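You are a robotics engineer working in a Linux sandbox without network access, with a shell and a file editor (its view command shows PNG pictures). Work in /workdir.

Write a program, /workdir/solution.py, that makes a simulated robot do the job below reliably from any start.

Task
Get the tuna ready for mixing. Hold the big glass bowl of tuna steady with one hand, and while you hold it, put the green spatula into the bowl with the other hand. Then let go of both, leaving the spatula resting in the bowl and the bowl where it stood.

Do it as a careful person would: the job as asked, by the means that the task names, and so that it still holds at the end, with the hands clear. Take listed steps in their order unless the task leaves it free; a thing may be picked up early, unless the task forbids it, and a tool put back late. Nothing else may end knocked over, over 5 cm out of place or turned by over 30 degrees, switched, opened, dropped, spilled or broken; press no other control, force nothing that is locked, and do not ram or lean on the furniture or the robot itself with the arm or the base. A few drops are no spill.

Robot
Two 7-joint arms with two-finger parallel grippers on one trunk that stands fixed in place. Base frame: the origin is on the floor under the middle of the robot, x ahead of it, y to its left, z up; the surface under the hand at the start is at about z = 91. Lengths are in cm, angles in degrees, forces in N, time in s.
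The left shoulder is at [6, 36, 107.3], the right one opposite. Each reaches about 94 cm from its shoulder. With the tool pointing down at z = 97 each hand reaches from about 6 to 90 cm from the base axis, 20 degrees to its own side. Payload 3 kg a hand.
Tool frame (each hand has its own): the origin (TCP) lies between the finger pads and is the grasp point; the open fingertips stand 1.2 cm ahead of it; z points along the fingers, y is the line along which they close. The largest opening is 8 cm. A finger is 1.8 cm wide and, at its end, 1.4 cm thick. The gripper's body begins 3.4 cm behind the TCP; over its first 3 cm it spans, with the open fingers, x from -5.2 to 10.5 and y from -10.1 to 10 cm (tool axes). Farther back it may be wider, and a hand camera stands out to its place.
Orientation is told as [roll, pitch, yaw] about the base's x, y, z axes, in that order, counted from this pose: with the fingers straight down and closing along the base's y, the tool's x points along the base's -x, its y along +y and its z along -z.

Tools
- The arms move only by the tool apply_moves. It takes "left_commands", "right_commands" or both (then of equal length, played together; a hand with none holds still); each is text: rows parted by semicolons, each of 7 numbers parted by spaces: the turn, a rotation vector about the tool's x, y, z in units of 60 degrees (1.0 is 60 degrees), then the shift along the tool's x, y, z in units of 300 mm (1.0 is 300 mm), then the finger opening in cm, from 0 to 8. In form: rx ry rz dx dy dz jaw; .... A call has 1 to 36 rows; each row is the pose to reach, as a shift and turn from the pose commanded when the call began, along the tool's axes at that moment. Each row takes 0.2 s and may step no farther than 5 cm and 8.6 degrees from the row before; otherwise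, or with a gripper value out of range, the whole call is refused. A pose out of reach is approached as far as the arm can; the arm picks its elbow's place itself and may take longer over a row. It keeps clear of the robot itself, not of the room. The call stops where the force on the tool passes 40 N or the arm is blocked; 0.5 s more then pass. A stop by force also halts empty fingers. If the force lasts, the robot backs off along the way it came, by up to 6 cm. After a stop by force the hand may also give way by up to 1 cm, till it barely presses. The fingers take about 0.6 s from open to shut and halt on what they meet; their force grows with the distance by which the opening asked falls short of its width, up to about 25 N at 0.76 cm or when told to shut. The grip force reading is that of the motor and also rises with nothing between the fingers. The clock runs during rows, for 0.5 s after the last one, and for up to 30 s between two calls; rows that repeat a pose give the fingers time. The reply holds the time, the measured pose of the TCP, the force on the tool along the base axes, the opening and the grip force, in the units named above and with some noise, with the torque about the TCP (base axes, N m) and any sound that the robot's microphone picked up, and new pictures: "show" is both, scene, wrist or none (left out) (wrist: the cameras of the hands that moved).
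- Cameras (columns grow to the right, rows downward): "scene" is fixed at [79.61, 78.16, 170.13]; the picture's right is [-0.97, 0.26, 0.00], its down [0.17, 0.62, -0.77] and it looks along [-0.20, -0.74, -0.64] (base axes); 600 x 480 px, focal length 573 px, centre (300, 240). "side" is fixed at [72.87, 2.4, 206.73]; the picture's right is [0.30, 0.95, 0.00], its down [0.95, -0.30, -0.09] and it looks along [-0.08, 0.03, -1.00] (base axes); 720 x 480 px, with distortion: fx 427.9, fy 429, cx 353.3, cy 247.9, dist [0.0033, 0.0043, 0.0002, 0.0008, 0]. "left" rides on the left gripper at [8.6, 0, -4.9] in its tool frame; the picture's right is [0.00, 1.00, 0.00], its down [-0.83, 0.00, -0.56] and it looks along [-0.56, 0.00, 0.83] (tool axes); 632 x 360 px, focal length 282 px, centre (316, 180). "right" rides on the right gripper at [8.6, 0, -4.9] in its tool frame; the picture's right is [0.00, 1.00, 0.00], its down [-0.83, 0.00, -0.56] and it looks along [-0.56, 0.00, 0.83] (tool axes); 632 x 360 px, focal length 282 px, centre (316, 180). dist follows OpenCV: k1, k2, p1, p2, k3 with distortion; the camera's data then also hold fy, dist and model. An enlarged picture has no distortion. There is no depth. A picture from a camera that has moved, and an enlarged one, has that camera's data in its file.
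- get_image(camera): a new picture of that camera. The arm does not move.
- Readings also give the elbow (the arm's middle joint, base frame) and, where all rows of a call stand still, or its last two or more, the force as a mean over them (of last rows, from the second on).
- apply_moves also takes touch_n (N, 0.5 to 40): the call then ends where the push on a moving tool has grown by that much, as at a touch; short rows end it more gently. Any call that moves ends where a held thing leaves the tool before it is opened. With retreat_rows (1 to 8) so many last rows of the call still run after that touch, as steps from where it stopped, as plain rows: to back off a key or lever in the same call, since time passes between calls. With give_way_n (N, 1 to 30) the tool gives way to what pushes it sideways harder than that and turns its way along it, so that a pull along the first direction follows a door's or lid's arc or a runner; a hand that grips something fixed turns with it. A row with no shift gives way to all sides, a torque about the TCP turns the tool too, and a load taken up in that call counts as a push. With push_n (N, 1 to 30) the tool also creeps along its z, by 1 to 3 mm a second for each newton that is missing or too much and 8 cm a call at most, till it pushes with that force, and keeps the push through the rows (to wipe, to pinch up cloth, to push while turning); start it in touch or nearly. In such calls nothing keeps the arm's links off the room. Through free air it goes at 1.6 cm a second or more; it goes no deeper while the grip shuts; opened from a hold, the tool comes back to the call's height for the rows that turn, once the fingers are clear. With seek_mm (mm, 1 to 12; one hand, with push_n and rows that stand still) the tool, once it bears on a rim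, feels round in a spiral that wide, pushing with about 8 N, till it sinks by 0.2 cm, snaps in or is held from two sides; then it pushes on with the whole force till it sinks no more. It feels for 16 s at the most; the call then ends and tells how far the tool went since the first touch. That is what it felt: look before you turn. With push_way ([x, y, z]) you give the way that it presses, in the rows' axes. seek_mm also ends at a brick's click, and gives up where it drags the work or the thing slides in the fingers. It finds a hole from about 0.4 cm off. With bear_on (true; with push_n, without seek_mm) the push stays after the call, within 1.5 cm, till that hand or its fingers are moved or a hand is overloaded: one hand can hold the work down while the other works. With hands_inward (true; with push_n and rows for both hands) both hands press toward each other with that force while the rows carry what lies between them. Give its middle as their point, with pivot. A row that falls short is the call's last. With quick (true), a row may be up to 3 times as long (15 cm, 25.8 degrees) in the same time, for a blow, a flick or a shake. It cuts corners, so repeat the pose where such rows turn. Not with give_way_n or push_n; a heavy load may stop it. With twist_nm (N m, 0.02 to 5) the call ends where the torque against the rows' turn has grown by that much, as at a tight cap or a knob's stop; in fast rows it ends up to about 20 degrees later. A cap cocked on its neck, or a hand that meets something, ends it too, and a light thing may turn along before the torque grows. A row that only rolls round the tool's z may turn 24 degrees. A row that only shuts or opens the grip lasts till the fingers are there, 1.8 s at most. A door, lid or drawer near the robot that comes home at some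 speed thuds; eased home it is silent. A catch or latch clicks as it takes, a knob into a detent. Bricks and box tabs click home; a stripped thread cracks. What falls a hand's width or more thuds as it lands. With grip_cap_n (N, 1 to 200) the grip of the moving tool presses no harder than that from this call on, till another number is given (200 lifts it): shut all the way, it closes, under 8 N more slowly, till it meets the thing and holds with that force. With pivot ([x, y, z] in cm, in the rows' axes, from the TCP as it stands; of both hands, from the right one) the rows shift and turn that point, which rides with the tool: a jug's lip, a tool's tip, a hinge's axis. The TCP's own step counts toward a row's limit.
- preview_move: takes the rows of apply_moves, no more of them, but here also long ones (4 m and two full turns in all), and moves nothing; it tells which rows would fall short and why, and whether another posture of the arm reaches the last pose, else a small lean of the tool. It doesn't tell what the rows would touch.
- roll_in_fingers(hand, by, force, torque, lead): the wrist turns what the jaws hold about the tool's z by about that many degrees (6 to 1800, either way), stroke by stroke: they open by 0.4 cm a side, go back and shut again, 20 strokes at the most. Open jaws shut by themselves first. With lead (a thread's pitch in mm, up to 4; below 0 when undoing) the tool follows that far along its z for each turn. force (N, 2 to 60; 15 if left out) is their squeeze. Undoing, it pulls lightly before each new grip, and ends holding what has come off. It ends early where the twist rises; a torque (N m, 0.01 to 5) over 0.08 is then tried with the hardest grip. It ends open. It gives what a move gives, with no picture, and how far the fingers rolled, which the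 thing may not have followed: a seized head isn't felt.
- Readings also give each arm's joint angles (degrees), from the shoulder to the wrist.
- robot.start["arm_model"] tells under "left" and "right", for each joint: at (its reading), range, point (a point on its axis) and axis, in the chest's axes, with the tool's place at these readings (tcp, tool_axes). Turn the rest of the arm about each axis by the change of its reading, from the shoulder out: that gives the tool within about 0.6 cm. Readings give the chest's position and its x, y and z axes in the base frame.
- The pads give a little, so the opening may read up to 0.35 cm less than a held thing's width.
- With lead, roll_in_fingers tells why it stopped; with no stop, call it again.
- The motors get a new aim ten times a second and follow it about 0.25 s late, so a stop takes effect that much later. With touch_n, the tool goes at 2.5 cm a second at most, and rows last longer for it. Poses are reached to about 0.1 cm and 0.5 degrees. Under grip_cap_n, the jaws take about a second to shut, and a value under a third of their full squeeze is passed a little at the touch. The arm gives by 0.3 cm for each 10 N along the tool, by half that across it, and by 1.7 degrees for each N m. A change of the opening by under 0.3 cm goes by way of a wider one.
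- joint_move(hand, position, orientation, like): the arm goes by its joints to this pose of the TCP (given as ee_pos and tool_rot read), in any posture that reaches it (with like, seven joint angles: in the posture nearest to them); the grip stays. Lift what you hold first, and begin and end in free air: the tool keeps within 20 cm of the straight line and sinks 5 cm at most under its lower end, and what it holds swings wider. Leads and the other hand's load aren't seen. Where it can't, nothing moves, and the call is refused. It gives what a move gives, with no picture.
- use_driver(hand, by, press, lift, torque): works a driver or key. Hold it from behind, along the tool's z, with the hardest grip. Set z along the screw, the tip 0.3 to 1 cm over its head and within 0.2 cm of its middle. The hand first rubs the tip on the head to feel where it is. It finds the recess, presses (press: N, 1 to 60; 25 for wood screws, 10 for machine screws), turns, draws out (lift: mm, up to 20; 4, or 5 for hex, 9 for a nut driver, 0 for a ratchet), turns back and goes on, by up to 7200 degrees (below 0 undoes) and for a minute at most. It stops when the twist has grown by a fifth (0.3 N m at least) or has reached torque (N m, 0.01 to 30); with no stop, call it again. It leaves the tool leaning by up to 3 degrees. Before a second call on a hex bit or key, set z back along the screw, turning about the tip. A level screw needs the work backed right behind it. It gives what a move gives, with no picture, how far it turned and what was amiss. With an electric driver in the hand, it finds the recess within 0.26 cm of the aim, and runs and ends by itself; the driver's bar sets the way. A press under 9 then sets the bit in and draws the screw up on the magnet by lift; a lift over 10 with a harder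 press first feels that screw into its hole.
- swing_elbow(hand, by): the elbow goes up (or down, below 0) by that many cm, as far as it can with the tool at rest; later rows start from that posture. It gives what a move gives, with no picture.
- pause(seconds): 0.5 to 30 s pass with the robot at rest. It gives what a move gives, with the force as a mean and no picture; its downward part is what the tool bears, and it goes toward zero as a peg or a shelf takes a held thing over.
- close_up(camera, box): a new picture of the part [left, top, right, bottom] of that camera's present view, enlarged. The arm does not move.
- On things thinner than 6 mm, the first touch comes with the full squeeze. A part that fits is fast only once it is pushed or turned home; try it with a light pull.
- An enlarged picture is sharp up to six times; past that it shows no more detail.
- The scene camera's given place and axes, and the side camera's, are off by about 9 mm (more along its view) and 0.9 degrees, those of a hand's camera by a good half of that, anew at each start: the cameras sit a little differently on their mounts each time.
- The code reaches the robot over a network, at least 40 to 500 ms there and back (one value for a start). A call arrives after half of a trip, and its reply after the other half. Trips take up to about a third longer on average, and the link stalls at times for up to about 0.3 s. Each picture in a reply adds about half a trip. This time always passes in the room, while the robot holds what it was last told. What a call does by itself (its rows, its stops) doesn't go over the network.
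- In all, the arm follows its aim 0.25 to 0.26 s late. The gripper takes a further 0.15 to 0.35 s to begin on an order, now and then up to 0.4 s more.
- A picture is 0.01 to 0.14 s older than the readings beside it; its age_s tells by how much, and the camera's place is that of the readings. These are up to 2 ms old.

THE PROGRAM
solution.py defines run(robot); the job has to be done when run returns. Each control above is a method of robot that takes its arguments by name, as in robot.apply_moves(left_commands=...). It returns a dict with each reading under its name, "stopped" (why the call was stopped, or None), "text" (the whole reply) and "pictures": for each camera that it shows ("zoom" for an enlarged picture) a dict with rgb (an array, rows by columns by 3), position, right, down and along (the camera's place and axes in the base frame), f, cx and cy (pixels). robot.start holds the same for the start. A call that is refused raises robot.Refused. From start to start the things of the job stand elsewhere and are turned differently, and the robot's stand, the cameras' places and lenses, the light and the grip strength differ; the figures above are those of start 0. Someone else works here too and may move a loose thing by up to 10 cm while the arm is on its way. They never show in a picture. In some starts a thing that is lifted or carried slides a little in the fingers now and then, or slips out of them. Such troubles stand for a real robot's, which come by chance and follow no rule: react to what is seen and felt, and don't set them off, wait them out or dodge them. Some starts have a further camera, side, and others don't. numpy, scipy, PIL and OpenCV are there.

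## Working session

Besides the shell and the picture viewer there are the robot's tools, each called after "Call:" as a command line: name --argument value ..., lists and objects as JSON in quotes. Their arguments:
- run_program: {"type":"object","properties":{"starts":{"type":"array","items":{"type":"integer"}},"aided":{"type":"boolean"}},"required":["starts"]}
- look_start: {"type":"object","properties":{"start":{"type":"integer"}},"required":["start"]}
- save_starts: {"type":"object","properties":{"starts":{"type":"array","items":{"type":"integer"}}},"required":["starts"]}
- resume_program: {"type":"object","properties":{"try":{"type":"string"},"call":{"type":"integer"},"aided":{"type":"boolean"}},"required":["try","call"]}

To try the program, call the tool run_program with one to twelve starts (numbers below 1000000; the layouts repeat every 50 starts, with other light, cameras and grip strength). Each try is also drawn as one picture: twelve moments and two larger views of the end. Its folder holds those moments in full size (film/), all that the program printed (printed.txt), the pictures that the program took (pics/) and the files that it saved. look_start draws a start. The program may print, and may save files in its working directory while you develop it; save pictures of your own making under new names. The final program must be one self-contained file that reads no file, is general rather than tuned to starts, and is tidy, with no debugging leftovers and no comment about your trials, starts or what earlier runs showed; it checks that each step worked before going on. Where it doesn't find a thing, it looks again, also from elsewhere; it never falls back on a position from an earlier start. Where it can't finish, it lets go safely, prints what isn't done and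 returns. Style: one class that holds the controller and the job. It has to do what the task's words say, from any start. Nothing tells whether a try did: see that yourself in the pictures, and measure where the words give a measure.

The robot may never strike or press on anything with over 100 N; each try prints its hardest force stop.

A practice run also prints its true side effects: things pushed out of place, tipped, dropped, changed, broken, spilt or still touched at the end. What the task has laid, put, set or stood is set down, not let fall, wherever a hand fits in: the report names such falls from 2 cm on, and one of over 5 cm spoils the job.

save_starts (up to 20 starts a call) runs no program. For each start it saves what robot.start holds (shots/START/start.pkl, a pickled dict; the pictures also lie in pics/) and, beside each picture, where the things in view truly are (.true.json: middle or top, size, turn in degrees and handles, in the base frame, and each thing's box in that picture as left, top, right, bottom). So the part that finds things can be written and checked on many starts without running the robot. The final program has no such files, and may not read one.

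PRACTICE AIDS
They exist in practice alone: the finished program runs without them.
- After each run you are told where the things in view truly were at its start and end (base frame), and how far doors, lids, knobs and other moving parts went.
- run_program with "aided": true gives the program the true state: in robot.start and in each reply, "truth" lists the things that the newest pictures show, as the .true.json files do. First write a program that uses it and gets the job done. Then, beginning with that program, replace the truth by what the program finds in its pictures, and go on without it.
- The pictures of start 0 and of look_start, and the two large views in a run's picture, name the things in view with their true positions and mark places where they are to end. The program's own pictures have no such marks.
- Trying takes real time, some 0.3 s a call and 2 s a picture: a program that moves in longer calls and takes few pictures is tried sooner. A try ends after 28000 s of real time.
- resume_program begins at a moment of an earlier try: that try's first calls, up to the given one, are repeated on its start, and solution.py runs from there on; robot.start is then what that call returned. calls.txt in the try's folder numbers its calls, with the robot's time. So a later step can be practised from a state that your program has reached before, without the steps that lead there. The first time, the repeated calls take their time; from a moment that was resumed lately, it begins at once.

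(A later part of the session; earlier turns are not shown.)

Call:
run_program --starts '[0,1,2,3]' --aided true

```text
start 0: the program ran to its end; ended at 100 s after 63 calls; force stops 0; side effects: none; picture: runs/007_start0/film.png
truly, at the start (base frame, cm): glass mixing bowl middle [85.8, -8.1, 96.3], turned -58.0 degrees; green spatula middle [50.7, 21.4, 91.5], turned 63.0 degrees; pepper mill middle [77.8, -38.8, 94.1], turned -17.0 degrees
truly, at the end (base frame, cm): glass mixing bowl middle [85.7, -8.2, 96.3], turned -58.0 degrees; green spatula middle [79.6, -4.3, 99.9], turned -29.0 degrees
truly, parts that move: head of the pepper mill turns from 0 (shut) to 360 (open) degrees: 0 at the start, 0 to 0 on the way, 0 at the end; grind nut of the pepper mill turns from 0 (shut) to 270 (open) degrees: 135 at the start, 135 to 135 on the way, 135 at the end; top base unit drawer slides from 0 (shut) to 475 (open) mm: 0 at the start, 0 to 0 on the way, 0 at the end; base unit drawer slides from 0 (shut) to 475 (open) mm: 0 at the start, 0 to 0 on the way, 0 at the end
[0 0s] survey bowl [85.88 -8.06] ([85.8, -8.1, 96.3], -58.0, 0) spat [50.89 21.24 91.55 62.83  0.    0.  ] ([50.7, 21.4, 91.5], 63.0, 0)
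   preview every row is in reach
[1 0s] plan (0.8, 'left', array([ -9.05,   0.  ,   1.04,   0.  , -20.  ,   0.  ]), array([-120,  180,    0]), array([150. ,  16. ,   0. ,  19.5]))
[6 10s] bowl [85.57 -8.18] 4.0 ([85.8, -8.1, 96.3], -58.0, 0)
[10 15s] bowl [85.57 -8.12] 4.2 ([85.8, -8.1, 96.3], -58.0, 0)
[14 19s] bowl [85.57 -8.12] 4.2 ([85.8, -8.1, 96.3], -58.0, 0)
[16 26s] jaws 0 right [ 79.63 -18.48 101.02 149.6   -0.1  -14.3 ] w 0.6 19.2 F [1.5, 2.0, 0.0] M [0.18, -0.05, -0.23] [0.2, 36.7, 15.1, 78.6, 2.0, 56.1, -139.0]
[20 29s] spat [50.75 21.43 91.55 62.28  0.    0.  ] ([50.7, 21.4, 91.5], 63.0, 0)
[22 34s] spat [50.74 21.34 91.55 62.17  0.    0.  ] ([50.7, 21.4, 91.5], 63.0, 0)
[26 41s] spat [50.82 21.27 91.55 61.8   0.    0.  ] ([50.7, 21.4, 91.5], 63.0, 0)
[27 44s] jaws 0 left [ 46.54  13.26  92.61  62.   -19.8    0.1 ] w 2.16 25.0 F [0.3, 0.3, -0.7] M [-0.02, 0.02, -0.02] [20.5, 1.1, 13.6, 141.0, -29.4, 44.1, 118.5]
[29 45s] grip [ -8.83   0.1    0.97   0.83 -21.67   0.07] spat [50.84 20.9  93.8  61.18  1.97 -0.  ] ([50.6, 21.4, 94.0], 63.0, 1)
[31 48s] grip [ -9.11   0.17   1.08   1.06 -21.19   0.04] spat [ 51.14  21.11 104.39  60.86   1.19   0.03] ([50.7, 21.4, 104.6], 63.0, 0)
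[36 53s] grip [ -9.19   0.08   1.02   1.25 -21.25  -0.66] spat [ 62.59   5.27 108.79 -29.86  15.86   0.85] ([62.8, 5.6, 109.0], -28.0, 15)
[42 65s] grip [ -9.15   0.16   0.98   1.5  -21.34  -1.91] spat [ 79.63  -4.89 103.17 -29.92  15.97   1.03] ([79.9, -4.6, 103.2], -28.0, 15)
[43 69s] before jaws 0 {'force': 3, 'rows': 10} left [ 72.65  -0.42 105.3  -28.8   -5.4   -1.5 ] w 2.16 25.5 F [-0.3, 0.1, -0.8] M [0.04, 0.04, 0.02]
[45 72s]    true ([79.5, -4.2, 100.0], -29.0, 27)
[46 74s] before jaws 5.0 {} left [ 72.58  -0.4  104.93 -28.8   -5.4   -1.5 ] w 2.24 3.9 F [1.0, -0.2, -0.4] M [-0.02, -0.02, -0.02]
[48 76s]    true ([79.6, -4.3, 99.9], -29.0, 26)
[55 84s] survey bowl [85.57 -8.12] ([85.7, -8.2, 96.3], -58.0, 0) spat [ 78.32  -3.96 100.42 -29.59  26.38   4.  ] ([79.6, -4.3, 99.9], -29.0, 26)
[63 98s] survey bowl [85.5  -8.19] ([85.7, -8.2, 96.3], -58.0, 0) spat [ 77.67  -3.54 100.82 -29.81  26.41   3.15] ([79.6, -4.3, 99.9], -29.0, 26)
Done: the spatula rests in the bowl and both hands are clear.
cpu 7.6

start 1: the program ran to its end; ended at 118 s after 87 calls; force stops 0; side effects: none; picture: runs/007_start1/film.png
truly, at the start (base frame, cm): glass mixing bowl middle [90.1, -14.8, 96.3], turned 97.0 degrees; green spatula middle [40.2, 7.1, 91.5], turned 109.0 degrees; mayonnaise spoon middle [75.0, 32.0, 91.9], turned -82.0 degrees
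truly, at the end (base frame, cm): glass mixing bowl middle [90.1, -14.7, 96.3], turned 97.0 degrees; green spatula middle [88.8, -7.3, 100.6], turned -33.0 degrees; pepper mill middle [72.8, -43.8, 94.1], turned -17.0 degrees
truly, parts that move: head of the pepper mill turns from 0 (shut) to 360 (open) degrees: 0 at the start, 0 to 0 on the way, 0 at the end; grind nut of the pepper mill turns from 0 (shut) to 270 (open) degrees: 135 at the start, 135 to 135 on the way, 135 at the end; base unit drawer slides from 0 (shut) to 475 (open) mm: 0 at the start, 0 to 0 on the way, 0 at the end; top base unit drawer slides from 0 (shut) to 475 (open) mm: 0 at the start, 0 to 0 on the way, 0 at the end
, 96.3], 97.0, 0) spat [ 40.04   7.29  91.55 109.08   0.     0.  ] ([40.2, 7.1, 91.5], 109.0, 0)
   preview every row is in reach
[1 0s] plan (6.9, 'left', array([ -9.05,   0.  ,   1.04,   0.  , -20.  ,   0.  ]), array([-130,    0,    0]), array([130. ,   8. ,  24. ,  19.5]))
[6 6s] bowl [ 89.94 -14.75] 2.7 ([90.1, -14.8, 96.3], 97.0, 0)
[10 10s] bowl [ 90.06 -14.69] 2.4 ([90.1, -14.8, 96.3], 97.0, 0)
[14 14s] bowl [ 90.06 -14.63] 2.3 ([90.1, -14.8, 96.3], 97.0, 0)
[16 19s] jaws 0 right [ 82.45 -23.92 100.98 -40.5    0.    14.4 ] w 0.56 20.9 F [0.4, -3.3, 0.3] M [0.17, 0.01, -0.29] [6.2, 39.0, 1.3, 73.6, 10.6, 57.1, 42.7]
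[21 28s] spat [ 40.32   7.14  91.55 109.13   0.     0.  ] ([40.2, 7.1, 91.5], 109.0, 0)
[23 31s] spat [ 40.36   7.01  91.55 109.3    0.     0.  ] ([40.2, 7.1, 91.5], 109.0, 0)
[27 38s] spat [ 40.45   7.08  91.55 108.83   0.     0.  ] ([40.2, 7.1, 91.5], 109.0, 0)
[28 41s] jaws 0 left [ 43.31  -1.53  92.6  109.4  -19.9   -0.1 ] w 2.18 20.8 F [0.0, -0.2, -0.6] M [0.01, -0.02, 0.04] [61.9, 17.8, -15.1, 115.7, -3.7, 65.3, -201.8]
[30 42s] grip [ -8.94   0.11   1.08  -0.13 -21.28   0.06] spat [ 40.41   6.95  93.74 109.47   1.28  -0.15] ([40.2, 7.1, 93.9], 110.0, 0)
[32 45s] grip [ -8.97   0.13   1.14   0.04 -21.52  -0.03] spat [ 40.68   7.02 104.31 108.84   1.22  -0.07] ([40.4, 7.1, 104.5], 109.0, 0)
[38 54s] grip [ -9.06   0.02   1.15  -0.32 -22.02  -0.06] spat [ 72.32   6.69 106.95 -49.51   8.24  24.43] ([72.4, 6.6, 107.1], -50.0, 26)
[44 65s] grip [ -9.27   0.03   1.12  -0.93 -22.58   0.78] spat [ 85.89  -9.76 103.82 -49.45   8.12  23.25] ([85.8, -9.8, 104.0], -50.0, 25)
[45 68s] before jaws 0 {'force': 3, 'rows': 10} left [ 79.77  -3.04 104.86 -59.9  -12.1   24.7 ] w 2.18 21.1 F [-1.0, 0.2, -0.8] M [0.08, 0.04, 0.01]
[47 70s]    true ([86.1, -8.6, 100.4], -45.0, 33)
[48 72s] before jaws 5.0 {} left [ 79.72  -3.   104.63 -60.4  -12.1   25.  ] w 2.21 3.9 F [-0.4, -0.8, 0.4] M [0.01, 0.0, 0.03]
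[50 74s]    true ([88.8, -7.3, 100.6], -33.0, 116)
   preview every row is in reach
   preview every row is in reach
   preview every row is in reach
[74 102s] survey bowl [ 90.06 -14.63] ([90.1, -14.7, 96.3], 97.0, 0) spat [ 89.83  -8.4  100.83 -37.37  14.06   7.51] ([88.8, -7.3, 100.6], -33.0, 116)
   preview every row is in reach
[87 117s] survey bowl [ 90.13 -14.81] ([90.1, -14.7, 96.3], 97.0, 0) spat [ 89.69  -8.2  100.72 -36.01  16.15  12.3 ] ([88.8, -7.3, 100.6], -33.0, 116)
Done: the spatula rests in the bowl and both hands are clear.
cpu 15.3

start 2: the program ran to its end; ended at 118 s after 88 calls; force stops 0; side effects: none; picture: runs/007_start2/film.png
truly, at the start (base frame, cm): glass mixing bowl middle [74.3, 3.4, 96.3], turned 11.0 degrees; green spatula middle [38.2, 19.9, 91.5], turned 101.0 degrees; mayonnaise spoon middle [70.0, 42.0, 91.9], turned -82.0 degrees; pepper mill middle [67.8, -33.8, 94.1], turned -17.0 degrees; tub of fresh mayonnaise middle [82.0, 35.0, 95.1], turned -90.0 degrees
truly, at the end (base frame, cm): glass mixing bowl middle [74.3, 3.4, 96.3], turned 11.0 degrees; green spatula middle [73.1, -3.5, 99.9], turned 80.0 degrees; head of the pepper mill middle [63.6, -47.4, 94.1], turned to 0.0 degrees (shut 0.0, open 360.0); grind nut of the pepper mill middle [62.6, -50.6, 94.1], turned to 135.0 degrees (shut 0.0, open 270.0); pepper mill middle [67.8, -33.8, 94.1], turned -17.0 degrees; mayonnaise spoon middle [70.0, 42.0, 91.9], turned -82.0 degrees
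truly, parts that move: head of the pepper mill turns from 0 (shut) to 360 (open) degrees: 0 at the start, 0 to 0 on the way, 0 at the end; grind nut of the pepper mill turns from 0 (shut) to 270 (open) degrees: 135 at the start, 135 to 135 on the way, 135 at the end
 101.0, 0)
[28 40s] jaws 0 right [ 40.08  10.74  92.63 100.6  -20.1    0.  ] w 2.18 34.2 F [-0.9, 0.3, -0.5] M [-0.03, 0.04, 0.01] [38.2, 13.1, 14.6, 129.4, 26.6, 26.8, -71.2]
[30 42s] grip [ -8.97   0.15   1.03  -0.55 -21.69  -0.18] spat [ 38.37  19.53  93.84 101.18   1.69   0.09] ([38.1, 19.9, 94.0], 102.0, 1)
   call 31 t 44.1 ['stopped in row 8 (right hand): the held thing left the tool; the commanded pose is now the measured one']
Starting over: the spatula has slipped out of the fingers
[39 54s] survey bowl [74.25  3.38] ([74.3, 3.4, 96.3], 11.0, 0) spat [38.96 17.66 91.55 68.77  0.    0.  ] ([39.1, 18.3, 91.5], 69.0, 0)
   preview every row is in reach
[40 54s] plan (0.0, 'right', array([ -9.05,   0.  ,   1.04,   0.  , -20.  ,   0.  ]), array([80,  0,  0]), array([-100. ,   20. ,    0. ,   19.5]))
[44 58s] spat [39.01 17.79 91.55 69.02  0.    0.  ] ([39.1, 18.3, 91.5], 69.0, 0)
[46 61s] spat [39.08 18.04 91.55 69.26  0.    0.  ] ([39.1, 18.3, 91.5], 69.0, 0)
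[50 67s] spat [39.13 18.08 91.55 69.    0.    0.  ] ([39.1, 18.3, 91.5], 69.0, 0)
[51 70s] jaws 0 right [ 35.93   9.61  92.64  69.3  -20.     0.2 ] w 2.13 33.5 F [0.1, -1.0, 0.3] M [-0.01, -0.04, 0.02] [29.2, 8.2, 27.2, 141.0, 5.1, 12.4, -18.6]
[53 71s] grip [ -8.97   0.12   1.04  -0.57 -21.4   -0.03] spat [39.1  17.92 93.84 69.95  1.59  0.23] ([39.1, 18.3, 94.0], 70.0, 1)
[55 74s] grip [ -8.99   0.14   1.01  -0.81 -21.35   0.11] spat [ 39.04  17.82 104.33  69.63   1.25  -0.18] ([39.0, 18.1, 104.4], 70.0, 0)
[60 79s] grip [ -9.32   0.08   1.32  -0.68 -27.5    0.91] spat [ 69.82 -22.39 108.37  78.89  26.11  -1.34] ([69.8, -22.1, 108.6], 79.0, 26)
[66 89s] grip [ -9.44   0.07   1.37  -0.02 -27.85   0.83] spat [ 73.18  -3.27 102.58  79.46  20.45   0.09] ([73.1, -3.2, 102.9], 80.0, 20)
[67 91s] before jaws 0 {'force': 3, 'rows': 10} right [ 71.56 -11.51 105.94  79.4   -7.7    0.6 ] w 2.13 34.3 F [-0.9, 0.6, -1.1] M [-0.07, 0.01, 0.0]
[69 94s]    true ([73.1, -3.7, 100.4], 80.0, 28)
[70 96s] before jaws 5.0 {} right [ 71.6  -11.46 104.98  79.7   -7.8    0.7 ] w 2.22 4.0 F [0.1, 1.2, -0.5] M [0.0, -0.02, -0.04]
[72 98s]    true ([73.1, -3.5, 99.9], 80.0, 25)
[79 105s] survey bowl [74.25  3.38] ([74.3, 3.4, 96.3], 11.0, 0) spat [73.09 -3.74 98.98 76.76 20.88  7.7 ] ([73.1, -3.5, 99.9], 80.0, 25)
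[88 118s] survey bowl [74.38  3.44] ([74.3, 3.4, 96.3], 11.0, 0) spat [73.15 -3.61 99.76 79.32 25.23  8.6 ] ([73.1, -3.5, 99.9], 80.0, 25)
Done: the spatula rests in the bowl and both hands are clear.
cpu 10.2

start 3: the program ran to its end; ended at 192 s after 159 calls; force stops 0; side effects: none; picture: runs/007_start3/film.png
truly, at the start (base frame, cm): glass mixing bowl middle [80.4, -3.8, 96.3], turned -11.0 degrees; green spatula middle [47.1, 34.6, 91.5], turned -42.0 degrees; mayonnaise spoon middle [75.0, 42.0, 91.9], turned -82.0 degrees; tub of fresh mayonnaise middle [87.0, 35.0, 95.1], turned -90.0 degrees
truly, at the end (base frame, cm): glass mixing bowl middle [80.3, -4.0, 96.3], turned -10.0 degrees; green spatula middle [47.1, 34.6, 91.5], turned -42.0 degrees; head of the pepper mill middle [68.6, -47.4, 94.1], turned to 0.0 degrees (shut 0.0, open 360.0); grind nut of the pepper mill middle [67.6, -50.6, 94.1], turned to 135.0 degrees (shut 0.0, open 270.0); pepper mill middle [72.8, -33.8, 94.1], turned -17.0 degrees
truly, parts that move: head of the pepper mill turns from 0 (shut) to 360 (open) degrees: 0 at the start, 0 to 0 on the way, 0 at the end; grind nut of the pepper mill turns from 0 (shut) to 270 (open) degrees: 135 at the start, 135 to 135 on the way, 135 at the end; base unit drawer slides from 0 (shut) to 475 (open) mm: 0 at the start, 0 to 0 on the way, 0 at the end; top base unit drawer slides from 0 (shut) to 475 (open) mm: 0 at the start, 0 to 0 on the way, 0 at the end; second base unit drawer slides from 0 (shut) to 475 (open) mm: 0 at the start, 0 to 0 on the way, 0 at the end
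array([ -9.05,   0.  ,   0.94,   0.  , -10.  ,   0.  ]), array([-100,    0,    0]), array([130. ,  20. ,   0. ,  19.5]))
[92 102s] spat [ 47.13  34.59  91.55 -42.53   0.     0.  ] ([47.1, 34.6, 91.5], -42.0, 0)
[94 105s] spat [ 47.03  34.68  91.55 -42.58   0.     0.  ] ([47.1, 34.6, 91.5], -42.0, 0)
[98 111s] spat [ 47.03  34.68  91.55 -42.58   0.     0.  ] ([47.1, 34.6, 91.5], -42.0, 0)
Starting over: the spatula is no longer where it was seen
[105 118s] survey bowl [80.12 -3.94] ([80.3, -4.0, 96.3], -10.0, 0) spat [ 47.18  34.5   91.55 -42.81   0.     0.  ] ([47.1, 34.6, 91.5], -42.0, 0)
   preview every row is in reach
[106 118s] plan (1.6, 'left', array([ -9.05,   0.  ,   0.94,   0.  , -10.  ,   0.  ]), array([-100,    0,    0]), array([130. ,  20. ,   0. ,  19.5]))
[110 122s] spat [ 47.2   34.54  91.55 -42.53   0.     0.  ] ([47.1, 34.6, 91.5], -42.0, 0)
[112 125s] spat [ 47.04  34.71  91.55 -42.64   0.     0.  ] ([47.1, 34.6, 91.5], -42.0, 0)
[116 132s] spat [ 47.04  34.71  91.55 -42.64   0.     0.  ] ([47.1, 34.6, 91.5], -42.0, 0)
Starting over: the spatula is no longer where it was seen
[123 139s] survey bowl [80.12 -3.94] ([80.3, -4.0, 96.3], -10.0, 0) spat [ 47.15  34.54  91.55 -42.7    0.     0.  ] ([47.1, 34.6, 91.5], -42.0, 0)
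   preview every row is in reach
[124 139s] plan (1.6, 'left', array([ -9.05,   0.  ,   0.94,   0.  , -10.  ,   0.  ]), array([-100,    0,    0]), array([130. ,  20. ,   0. ,  19.5]))
[128 143s] spat [ 47.12  34.58  91.55 -42.51   0.     0.  ] ([47.1, 34.6, 91.5], -42.0, 0)
[130 147s] spat [ 46.97  34.69  91.55 -42.84   0.     0.  ] ([47.1, 34.6, 91.5], -42.0, 0)
[134 153s] spat [ 46.97  34.69  91.55 -42.84   0.     0.  ] ([47.1, 34.6, 91.5], -42.0, 0)
Starting over: the spatula is no longer where it was seen
[141 161s] survey bowl [80.12 -3.94] ([80.3, -4.0, 96.3], -10.0, 0) spat [ 47.08  34.58  91.55 -42.69   0.     0.  ] ([47.1, 34.6, 91.5], -42.0, 0)
   preview every row is in reach
[142 161s] plan (1.7, 'left', array([ -9.05,   0.  ,   0.94,   0.  , -10.  ,   0.  ]), array([-100,    0,    0]), array([130. ,  20. ,   0. ,  19.5]))
[146 165s] spat [ 47.06  34.62  91.55 -42.63   0.     0.  ] ([47.1, 34.6, 91.5], -42.0, 0)
[148 169s] spat [ 46.97  34.66  91.55 -42.62   0.     0.  ] ([47.1, 34.6, 91.5], -42.0, 0)
[152 175s] spat [ 46.97  34.66  91.55 -42.62   0.     0.  ] ([47.1, 34.6, 91.5], -42.0, 0)
Starting over: the spatula is no longer where it was seen
Not done: the spatula hasn't been put into the bowl.
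cpu 25.5
```

```bash
cd /workdir/dev && wc -l part1.py part2.py debug.py && cat part1.py
```

```text
  379 part1.py
  688 part2.py
   58 debug.py
 1125 total
"""Hold the bowl of tuna with one hand and lay the spatula in it with the other.

Lengths are in cm and angles in degrees. A pose is a 4 x 4 matrix in the base
frame. A hand's pose has its origin at the TCP, z up the wrist and x away from
the hand's camera, so that no rotation means fingers straight down. The
spatula's pose has its origin in its middle and x toward the blade. The bowl is
told by the x and y of its centre.
"""
import itertools
from types import SimpleNamespace

import cv2
import numpy as np
from scipy.spatial.transform import Rotation

# The robot.
HANDS = ("left", "right")
OTHER = {"left": "right", "right": "left"}
SIDE = {"left": 1, "right": -1}
SHOULDER = {hand: np.array([6.0, 36.0 * SIDE[hand], 107.3]) for hand in HANDS}
TOOL_AXES = np.diag([-1.0, 1.0, -1.0])
# Gripper body, camera and wrist as balls in the hand's frame: x, y, z, radius.
HAND_BALLS = np.array(
    [(0, y, 5.8, 3.0) for y in (-7.6, -4, 0, 4, 7.6)]
    + [(0, -7.6, 8.6, 2.8), (0, 7.6, 8.6, 2.8), (3.5, 0, 5.2, 2.2), (-9.3, 0, 5.9, 2.1),
       (-5.5, 0, 8.5, 1.3), (0, 0, 12, 4.8), (0, 0, 17, 5), (0, 0, 23, 5.5), (0, 0, 28, 5)])

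# The counter and the bowl.
COUNTER = 91.0
RIM_RADIUS = 12.1
RIM_TOP = COUNTER + 10.6
WALL_SLOPE = 14.0
RIM_SHOWS = 1.1         # least score of a rim that is really there

# The spatula; its outline is its half width at distances from its middle.
HALF_LENGTH = 13.95
HALF_THICKNESS = 0.55
OUTLINE = np.array([(-13.5, 0.7), (-13, 1.05), (-7, 1.1), (0, 0.8), (3.3, 0.85), (4.5, 1.5),
                    (5.5, 2.5), (6.5, 2.75), (11, 2.75), (12.5, 2.5), (13.5, 2.0)])
BALL = 0.45
SPATULA_BALLS = np.array([
    (x, y, 0.0)
    for x in np.linspace(-13.5, 13.5, 46)
    for half in [np.interp(x, *OUTLINE.T) - BALL]
    for y in np.linspace(-half, half, int(2.9 * half) + 2)])


# The handling; places on the spatula are told from the blade's tip.
GRIP_AT = 23.0          # where the fingers take the handle
FINGERS_TO_RIM = 3.5    # how far outside the rim they let it go
DEPTH = (16.0, 19.5)    # least and usual length of spatula inside the rim
CARRY_HEIGHT = 13.0     # over the counter, to pass above the rim
OPEN = 6.0
ATTEMPTS = 8


# ---------------------------------------------------------------- geometry

def pose(x=0.0, y=0.0, z=0.0, yaw=0.0, pitch=0.0, roll=0.0):
    matrix = np.eye(4)
    matrix[:3, :3] = Rotation.from_euler("ZYX", [yaw, pitch, roll], degrees=True).as_matrix()
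    matrix[:3, 3] = x, y, z
    return matrix


def angles(matrix):
    """Yaw, pitch and roll of a pose."""
    return Rotation.from_matrix(matrix[:3, :3]).as_euler("ZYX", degrees=True)


def raised(matrix, height):
    return pose(z=height) @ matrix


def carried(matrix, points):
    """Points given in the frame of a pose (or of many poses), in the base frame."""
    return points @ np.swapaxes(matrix[..., :3, :3], -1, -2) + matrix[..., None, :3, 3]


def difference(a, b):
    """Distance and angle between two poses."""
    turn = Rotation.from_matrix(a[:3, :3].T @ b[:3, :3]).magnitude()
    return np.linalg.norm(a[:3, 3] - b[:3, 3]), np.degrees(turn)


def wrapped(angle):
    return (angle + 180) % 360 - 180


def lack(value, wanted):
    return np.maximum(0, wanted - value)


def robust_fit(residuals, spread, scales, noise, start=None):
    """Gauss-Newton fit of values expected within `spread` of zero.

    Residuals beyond each of `scales` in turn lose their weight. Values with no
    spread stay at zero.
    """
    spread = np.asarray(spread, float)
    free = spread > 0
    x = np.zeros(len(spread)) if start is None else np.array(start, float)
    for scale in scales:
        error = residuals(x)
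        slopes = np.stack([(residuals(x + 0.01 * step) - error) / 0.01
                           for step in np.eye(len(x))[free]], axis=1)
        weight = (noise * (1 + (error / scale) ** 2)) ** -2.0
        prior = spread[free] ** -2.0
        x[free] -= np.linalg.solve(slopes.T @ (slopes * weight[:, None]) + np.diag(prior),
                                   slopes.T @ (weight * error) + prior * x[free])
    return x


# ---------------------------------------------------------------- pictures

def make_view(camera, picture):
    """An undistorted, white-balanced picture with its camera and colour masks."""
    focal = np.array([picture["f"], picture.get("fy", picture["f"])], float)
    centre = np.array([picture["cx"], picture["cy"]], float) - 0.5
    rgb = np.ascontiguousarray(picture["rgb"])
    if picture.get("dist") is not None:
        lens = np.array([[focal[0], 0, centre[0]], [0, focal[1], centre[1]], [0, 0, 1]])
        rgb = cv2.undistort(rgb, lens, np.asarray(picture["dist"], float))
    given = np.eye(4)
    given[:3] = np.array([picture[key] for key in ("right", "down", "along", "position")]).T

    pixels = rgb[::3, ::3].reshape(-1, 3).astype(float) + 1
    duller = np.ptp(pixels, axis=1) / pixels.max(axis=1)
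    grey = np.median(pixels[duller <= np.percentile(duller, 70)], axis=0)
    rgb = cv2.GaussianBlur((rgb * (150 / grey)).astype(np.float32), (0, 0), 0.5)
    hue, saturation, value = cv2.split(cv2.cvtColor(rgb, cv2.COLOR_RGB2HSV))
    green = ((hue > 84) & (hue < 120) & (saturation > 0.3) & (value > 45)).astype(np.uint8)
    green = cv2.morphologyEx(green, cv2.MORPH_OPEN, np.ones((2, 2), np.uint8), anchor=(0, 0)) & green
    outlines = [line[:, 0].astype(float) for line in
                cv2.findContours(green, cv2.RETR_EXTERNAL, cv2.CHAIN_APPROX_NONE)[0]
                if cv2.contourArea(line) > 25]
    green = cv2.fillPoly(np.zeros_like(green), [line.astype(np.int32) for line in outlines], 1)
    inside, outside = (cv2.distanceTransform(mask, cv2.DIST_L2, 5) for mask in (green, 1 - green))
    tuna = (hue > 10) & (hue < 36) & (saturation > 0.27) & (saturation < 0.66) & (value > 75)
    return SimpleNamespace(
        camera=camera, given=given, pose=given, focal=focal, centre=centre,
        size=np.array(rgb.shape[1::-1]), grey=rgb.mean(axis=2), tuna=tuna.astype(np.float32),
        outlines=outlines, to_green=np.minimum(outside, 1e3) - inside)


def project(view, points):
    """Pixels and depths of points."""
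    local = (points - view.pose[:3, 3]) @ view.pose[:3, :3]
    depth = np.maximum(local[..., 2], 0.5)
    return view.centre + view.focal * local[..., :2] / depth[..., None], depth


def on_level(view, pixels, height, camera_pose=None):
    """Where the rays through pixels meet a level plane."""
    matrix = view.pose if camera_pose is None else camera_pose
    rays = np.insert((pixels - view.centre) / view.focal, 2, 1.0, axis=-1) @ matrix[:3, :3].T
    return matrix[:3, 3] + rays * ((height - matrix[2, 3]) / np.minimum(rays[..., 2:], -1e-3))


def sample(view, image, points):
    """Values of an image at a 2-D array of points, and which of them are in the picture."""
    pixels, depth = project(view, points)
    seen = ((pixels > 1) & (pixels < view.size - 2)).all(axis=-1) & (depth > 1)
    pixels = np.where(seen[..., None], pixels, 0).astype(np.float32)
    return cv2.remap(image, pixels, None, cv2.INTER_LINEAR) * seen, seen


def level_grid(height, step):
    """Points that cover the arms' workspace at one height."""
    x, y = np.meshgrid(np.arange(20, 120, step), np.arange(-80, 80, step), indexing="ij")
    return np.stack([x, y, np.full_like(x, height)], axis=-1)


def counter_pattern(view):
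    """The counter's speckles as this view would show them from straight above."""
    grid = level_grid(COUNTER, 0.25)
    flat, seen = sample(view, view.grey, grid)
    rays = view.pose[:3, 3] - grid
    seen &= rays[..., 2] > 0.35 * np.linalg.norm(rays, axis=-1)
    seen = cv2.erode(seen.astype(np.uint8), np.ones((9, 9), np.uint8)) > 0
    speckles = (cv2.GaussianBlur(flat, (0, 0), 1) - cv2.GaussianBlur(flat, (0, 0), 4)) * seen
    return SimpleNamespace(speckles=speckles, seen=seen, pixels=project(view, grid)[0])


def match_patterns(a, b, half=14, search=18):
    """Pixel pairs (rows of four numbers) at which two patterns show the same spot."""
    wide = half + search
    pairs = []
    for i, j in itertools.product(*(range(wide, size - wide, 20) for size in a.seen.shape)):
        patch = np.s_[i - half:i + half + 1, j - half:j + half + 1]
        if not (a.seen[patch].all() and b.seen[patch].all()) or a.speckles[patch].std() < 3:
            continue
        score = cv2.matchTemplate(b.speckles[i - wide:i + wide + 1, j - wide:j + wide + 1],
                                  a.speckles[patch], cv2.TM_CCOEFF_NORMED)
        k, m = np.unravel_index(score.argmax(), score.shape)
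        if score[k, m] < 0.65 or min(k, m) == 0 or max(k, m) == 2 * search:
            continue
        down, across = ((line[2] - line[0]) / (2 * (2 * line[1] - line[0] - line[2]) + 1e-9)
                        for line in (score[k - 1:k + 2, m], score[k, m - 1:m + 2]))
        row, column = i + k - search, j + m - search
        here = b.pixels[row, column]
        there = (here + down * (b.pixels[row + 1, column] - here)
                 + across * (b.pixels[row, column + 1] - here))
        pairs.append([*a.pixels[i, j], *there])
    return np.array(pairs).reshape(-1, 4)


def fit_mounts(mounts, matches):
    """Corrections of the cameras' poses that make all views agree on the counter."""
    cameras = list(mounts)

    def disagreement(values):
        fix = {camera: pose(*row) for camera, row in zip(cameras, values.reshape(-1, 6))}
        return np.concatenate([
            (on_level(a, pairs[:, :2], COUNTER, a.given @ fix[a.camera])
             - on_level(b, pairs[:, 2:], COUNTER, b.given @ fix[b.camera]))[:, :2].ravel()
            for a, b, pairs in matches])

    spread = np.repeat([0.33 if camera in HANDS else 0.65 for camera in cameras], 6)
    values = robust_fit(disagreement, spread, (2, 1, 0.5, 0.25, 0.15, 0.1, 0.1), 0.2,
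                        np.concatenate(list(mounts.values())))
    return dict(zip(cameras, values.reshape(-1, 6)))


# ---------------------------------------------------------------- finding the bowl

def rim_scores(views, centres):
    """For each centre, how dark a line the views show along the rim's bead there."""
    around = np.linspace(0, 2 * np.pi, 120, endpoint=False)
    outward = np.stack([np.cos(around), np.sin(around), 0 * around], axis=-1)
    bead = np.insert(centres, 2, RIM_TOP - 0.3, axis=1)[:, None] + (RIM_RADIUS + 0.03) * outward
    total, count = np.zeros(len(centres)), np.zeros(len(centres))
    for view in views:
        across = np.cross(np.cross([0, 0, 1], outward), bead.mean(axis=0) - view.pose[:3, 3])
        across /= np.linalg.norm(across, axis=-1, keepdims=True)
        values, seen = zip(*(sample(view, view.grey, bead + offset * across)
                             for offset in (-0.5, -0.14, 0.14, 0.5)))
        ridge = 1 - (values[1] + values[2] + 20) / (values[0] + values[3] + 20)
        seen = np.all(seen, axis=0)
        total += (np.clip(ridge, -0.5, 1) * seen).sum(axis=1)
        count += seen.sum(axis=1)
    return total / np.sqrt(np.maximum(count, 60))


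def fit_bowl(views, guess, within):
    """The centre near a guess at which the rim shows best, and how well it shows."""
    centre = np.asarray(guess, float)
    for extent, step in ((within, 0.25), (0.3, 0.06)):
        shifts = np.arange(-extent, extent + 1e-6, step)
        centres = centre + np.array(list(itertools.product(shifts, shifts)))
        scores = rim_scores(views, centres)
        centre = centres[scores.argmax()]
    return centre, scores.max()


def search_bowl(views):
    """The centre of the clearest rim round a heap of tuna, or None."""
    grid = level_grid(COUNTER + 4, 0.5)
    heap = sum(sample(view, view.tuna, grid)[0] for view in views)
    heap = cv2.blur(heap, (23, 23))
    fits = []
    for _ in range(3):
        peak = np.unravel_index(heap.argmax(), heap.shape)
        if heap[peak] < 0.3:
            break
        fits.append(fit_bowl(views, grid[peak][:2], 4.5))
        heap[np.linalg.norm(grid - grid[peak], axis=-1) < 14] = 0
    centre, score = max(fits, key=lambda fit: fit[1], default=(None, 0))
    return centre if score > RIM_SHOWS else None


# ---------------------------------------------------------------- finding the spatula

def outline_misfit(view, balls, pixels):
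    """How far (cm) green outline pixels lie outside the spatula's balls."""
    centres, depth = project(view, balls)
    per_pixel = depth / view.focal[0]
    gaps = np.linalg.norm(pixels[:, None] - centres, axis=-1) * per_pixel
    return (gaps + 0.5 * per_pixel).min(axis=1) - BALL


def cover_misfit(view, balls):
    """How far (cm) each of the spatula's balls sticks out of the green."""
    centres, depth = project(view, balls)
    nearest = np.clip(centres, 0, view.size - 1.001)
    column, row = nearest.astype(int).T
    right, down = (nearest % 1).T
    image = view.to_green
    distance = ((1 - down) * ((1 - right) * image[row, column] + right * image[row, column + 1])
                + down * ((1 - right) * image[row + 1, column] + right * image[row + 1, column + 1]))
    distance += np.linalg.norm(centres - nearest, axis=-1)
    return np.maximum(0, distance * depth / view.focal[0] + 0.7 * BALL)


def thinned(pixels, count):
    return pixels[::len(pixels) // count + 1]


def fit_spatula(views, guess, spread):
    """The pose near a guess that best explains the green in the views.

    `spread` gives the play in x, y, z, yaw, pitch and roll in the guess's frame.
    The result tells how much of the green it explains and whether it is sure.
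    """
    balls = carried(guess, SPATULA_BALLS)
    used = []
    for view in views:
        near = [line for line in view.outlines
                if outline_misfit(view, balls, thinned(line, 30)).min() < 3]
        if near:
            used.append((view, thinned(np.vstack(near), 100)))
    if not used:
        return SimpleNamespace(pose=guess, support=0.0, views=0, sure=False)

    def misfit(change):
        moved = carried(guess @ pose(*change), SPATULA_BALLS)
        return np.concatenate([outline_misfit(view, moved, pixels) for view, pixels in used]
                              + [cover_misfit(view, moved[::2]) for view, _ in used])

    found = guess @ pose(*robust_fit(misfit, spread, (2, 1.5, 1, 0.7, 0.5, 0.4, 0.3, 0.3, 0.3), 0.5))
    balls = carried(found, SPATULA_BALLS)
    explained = np.array([(outline_misfit(view, balls, pixels) < 0.45).mean() for view, pixels in used])
    covered = np.array([cover_misfit(view, balls) < 0.45 for view, _ in used])
    shares = covered.mean(axis=1)
    agreed = explained @ shares / max(shares.sum(), 1e-9)
    shown = covered[explained > 0.8].any(axis=0).mean()
    return SimpleNamespace(pose=found, support=explained ** 2 @ shares, agreed=agreed, shown=shown,
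                           views=int(((explained > 0.8) & (shares > 0.25)).sum()),
                           sure=agreed > 0.88 and shown > 0.7)


def spatula_guesses(views):
    """Level poses that put the spatula along a green patch, likeliest first."""
    guesses = []
    for view in views:
        for line, height in itertools.product(sorted(view.outlines, key=len)[-3:], (0, 5, 10)):
            z = COUNTER + HALF_THICKNESS + height
            if view.pose[2, 3] < z + 2:
                continue
            points = on_level(view, line, z)[:, :2]
            middle = points.mean(axis=0)
            axis = np.linalg.svd(points - middle, full_matrices=False)[2][0]
            for way in (axis, -axis):
                along = (points - middle) @ way
                if 5 < np.ptp(along) < 45:
                    heading = np.degrees(np.arctan2(way[1], way[0]))
                    guesses += [pose(*(middle + shift * way), z, heading) for shift in
                                (along.max() - HALF_LENGTH, along.min() + HALF_LENGTH)]

    def likelihood(guess):
        balls = carried(guess, SPATULA_BALLS[::2])
        return sum(
            np.exp(-cover_misfit(view, balls)).mean()
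            * max(np.exp(-abs(outline_misfit(view, balls, thinned(line, 40)))).mean()
                  for line in view.outlines)
            for view in views if view.outlines)

    return sorted(guesses, key=likelihood, reverse=True)


def laid_flat(spatula):
    return pose(*spatula[:2, 3], COUNTER + HALF_THICKNESS, angles(spatula)[0])


def lies_flat(spatula):
    return carried(spatula, SPATULA_BALLS[[0, -1]])[:, 2].max() < COUNTER + 2.2


def search_spatula(views):
    """The best fit of the spatula lying anywhere, on the counter or on something; or None."""
    fits = []
    for guess in spatula_guesses(views)[:6]:
        fit = fit_spatula(views, guess, (5, 5, 3, 20, 15, 8))
        if fit.views < 2 or lies_flat(fit.pose):
            fit = fit_spatula(views, laid_flat(guess if fit.views < 2 else fit.pose), (5, 5, 0, 20, 0, 0))
        if fit.sure and fit.views > 1:
            return fit
        fits.append(fit)
    return max((fit for fit in fits if fit.views), key=lambda fit: fit.support, default=None)
```

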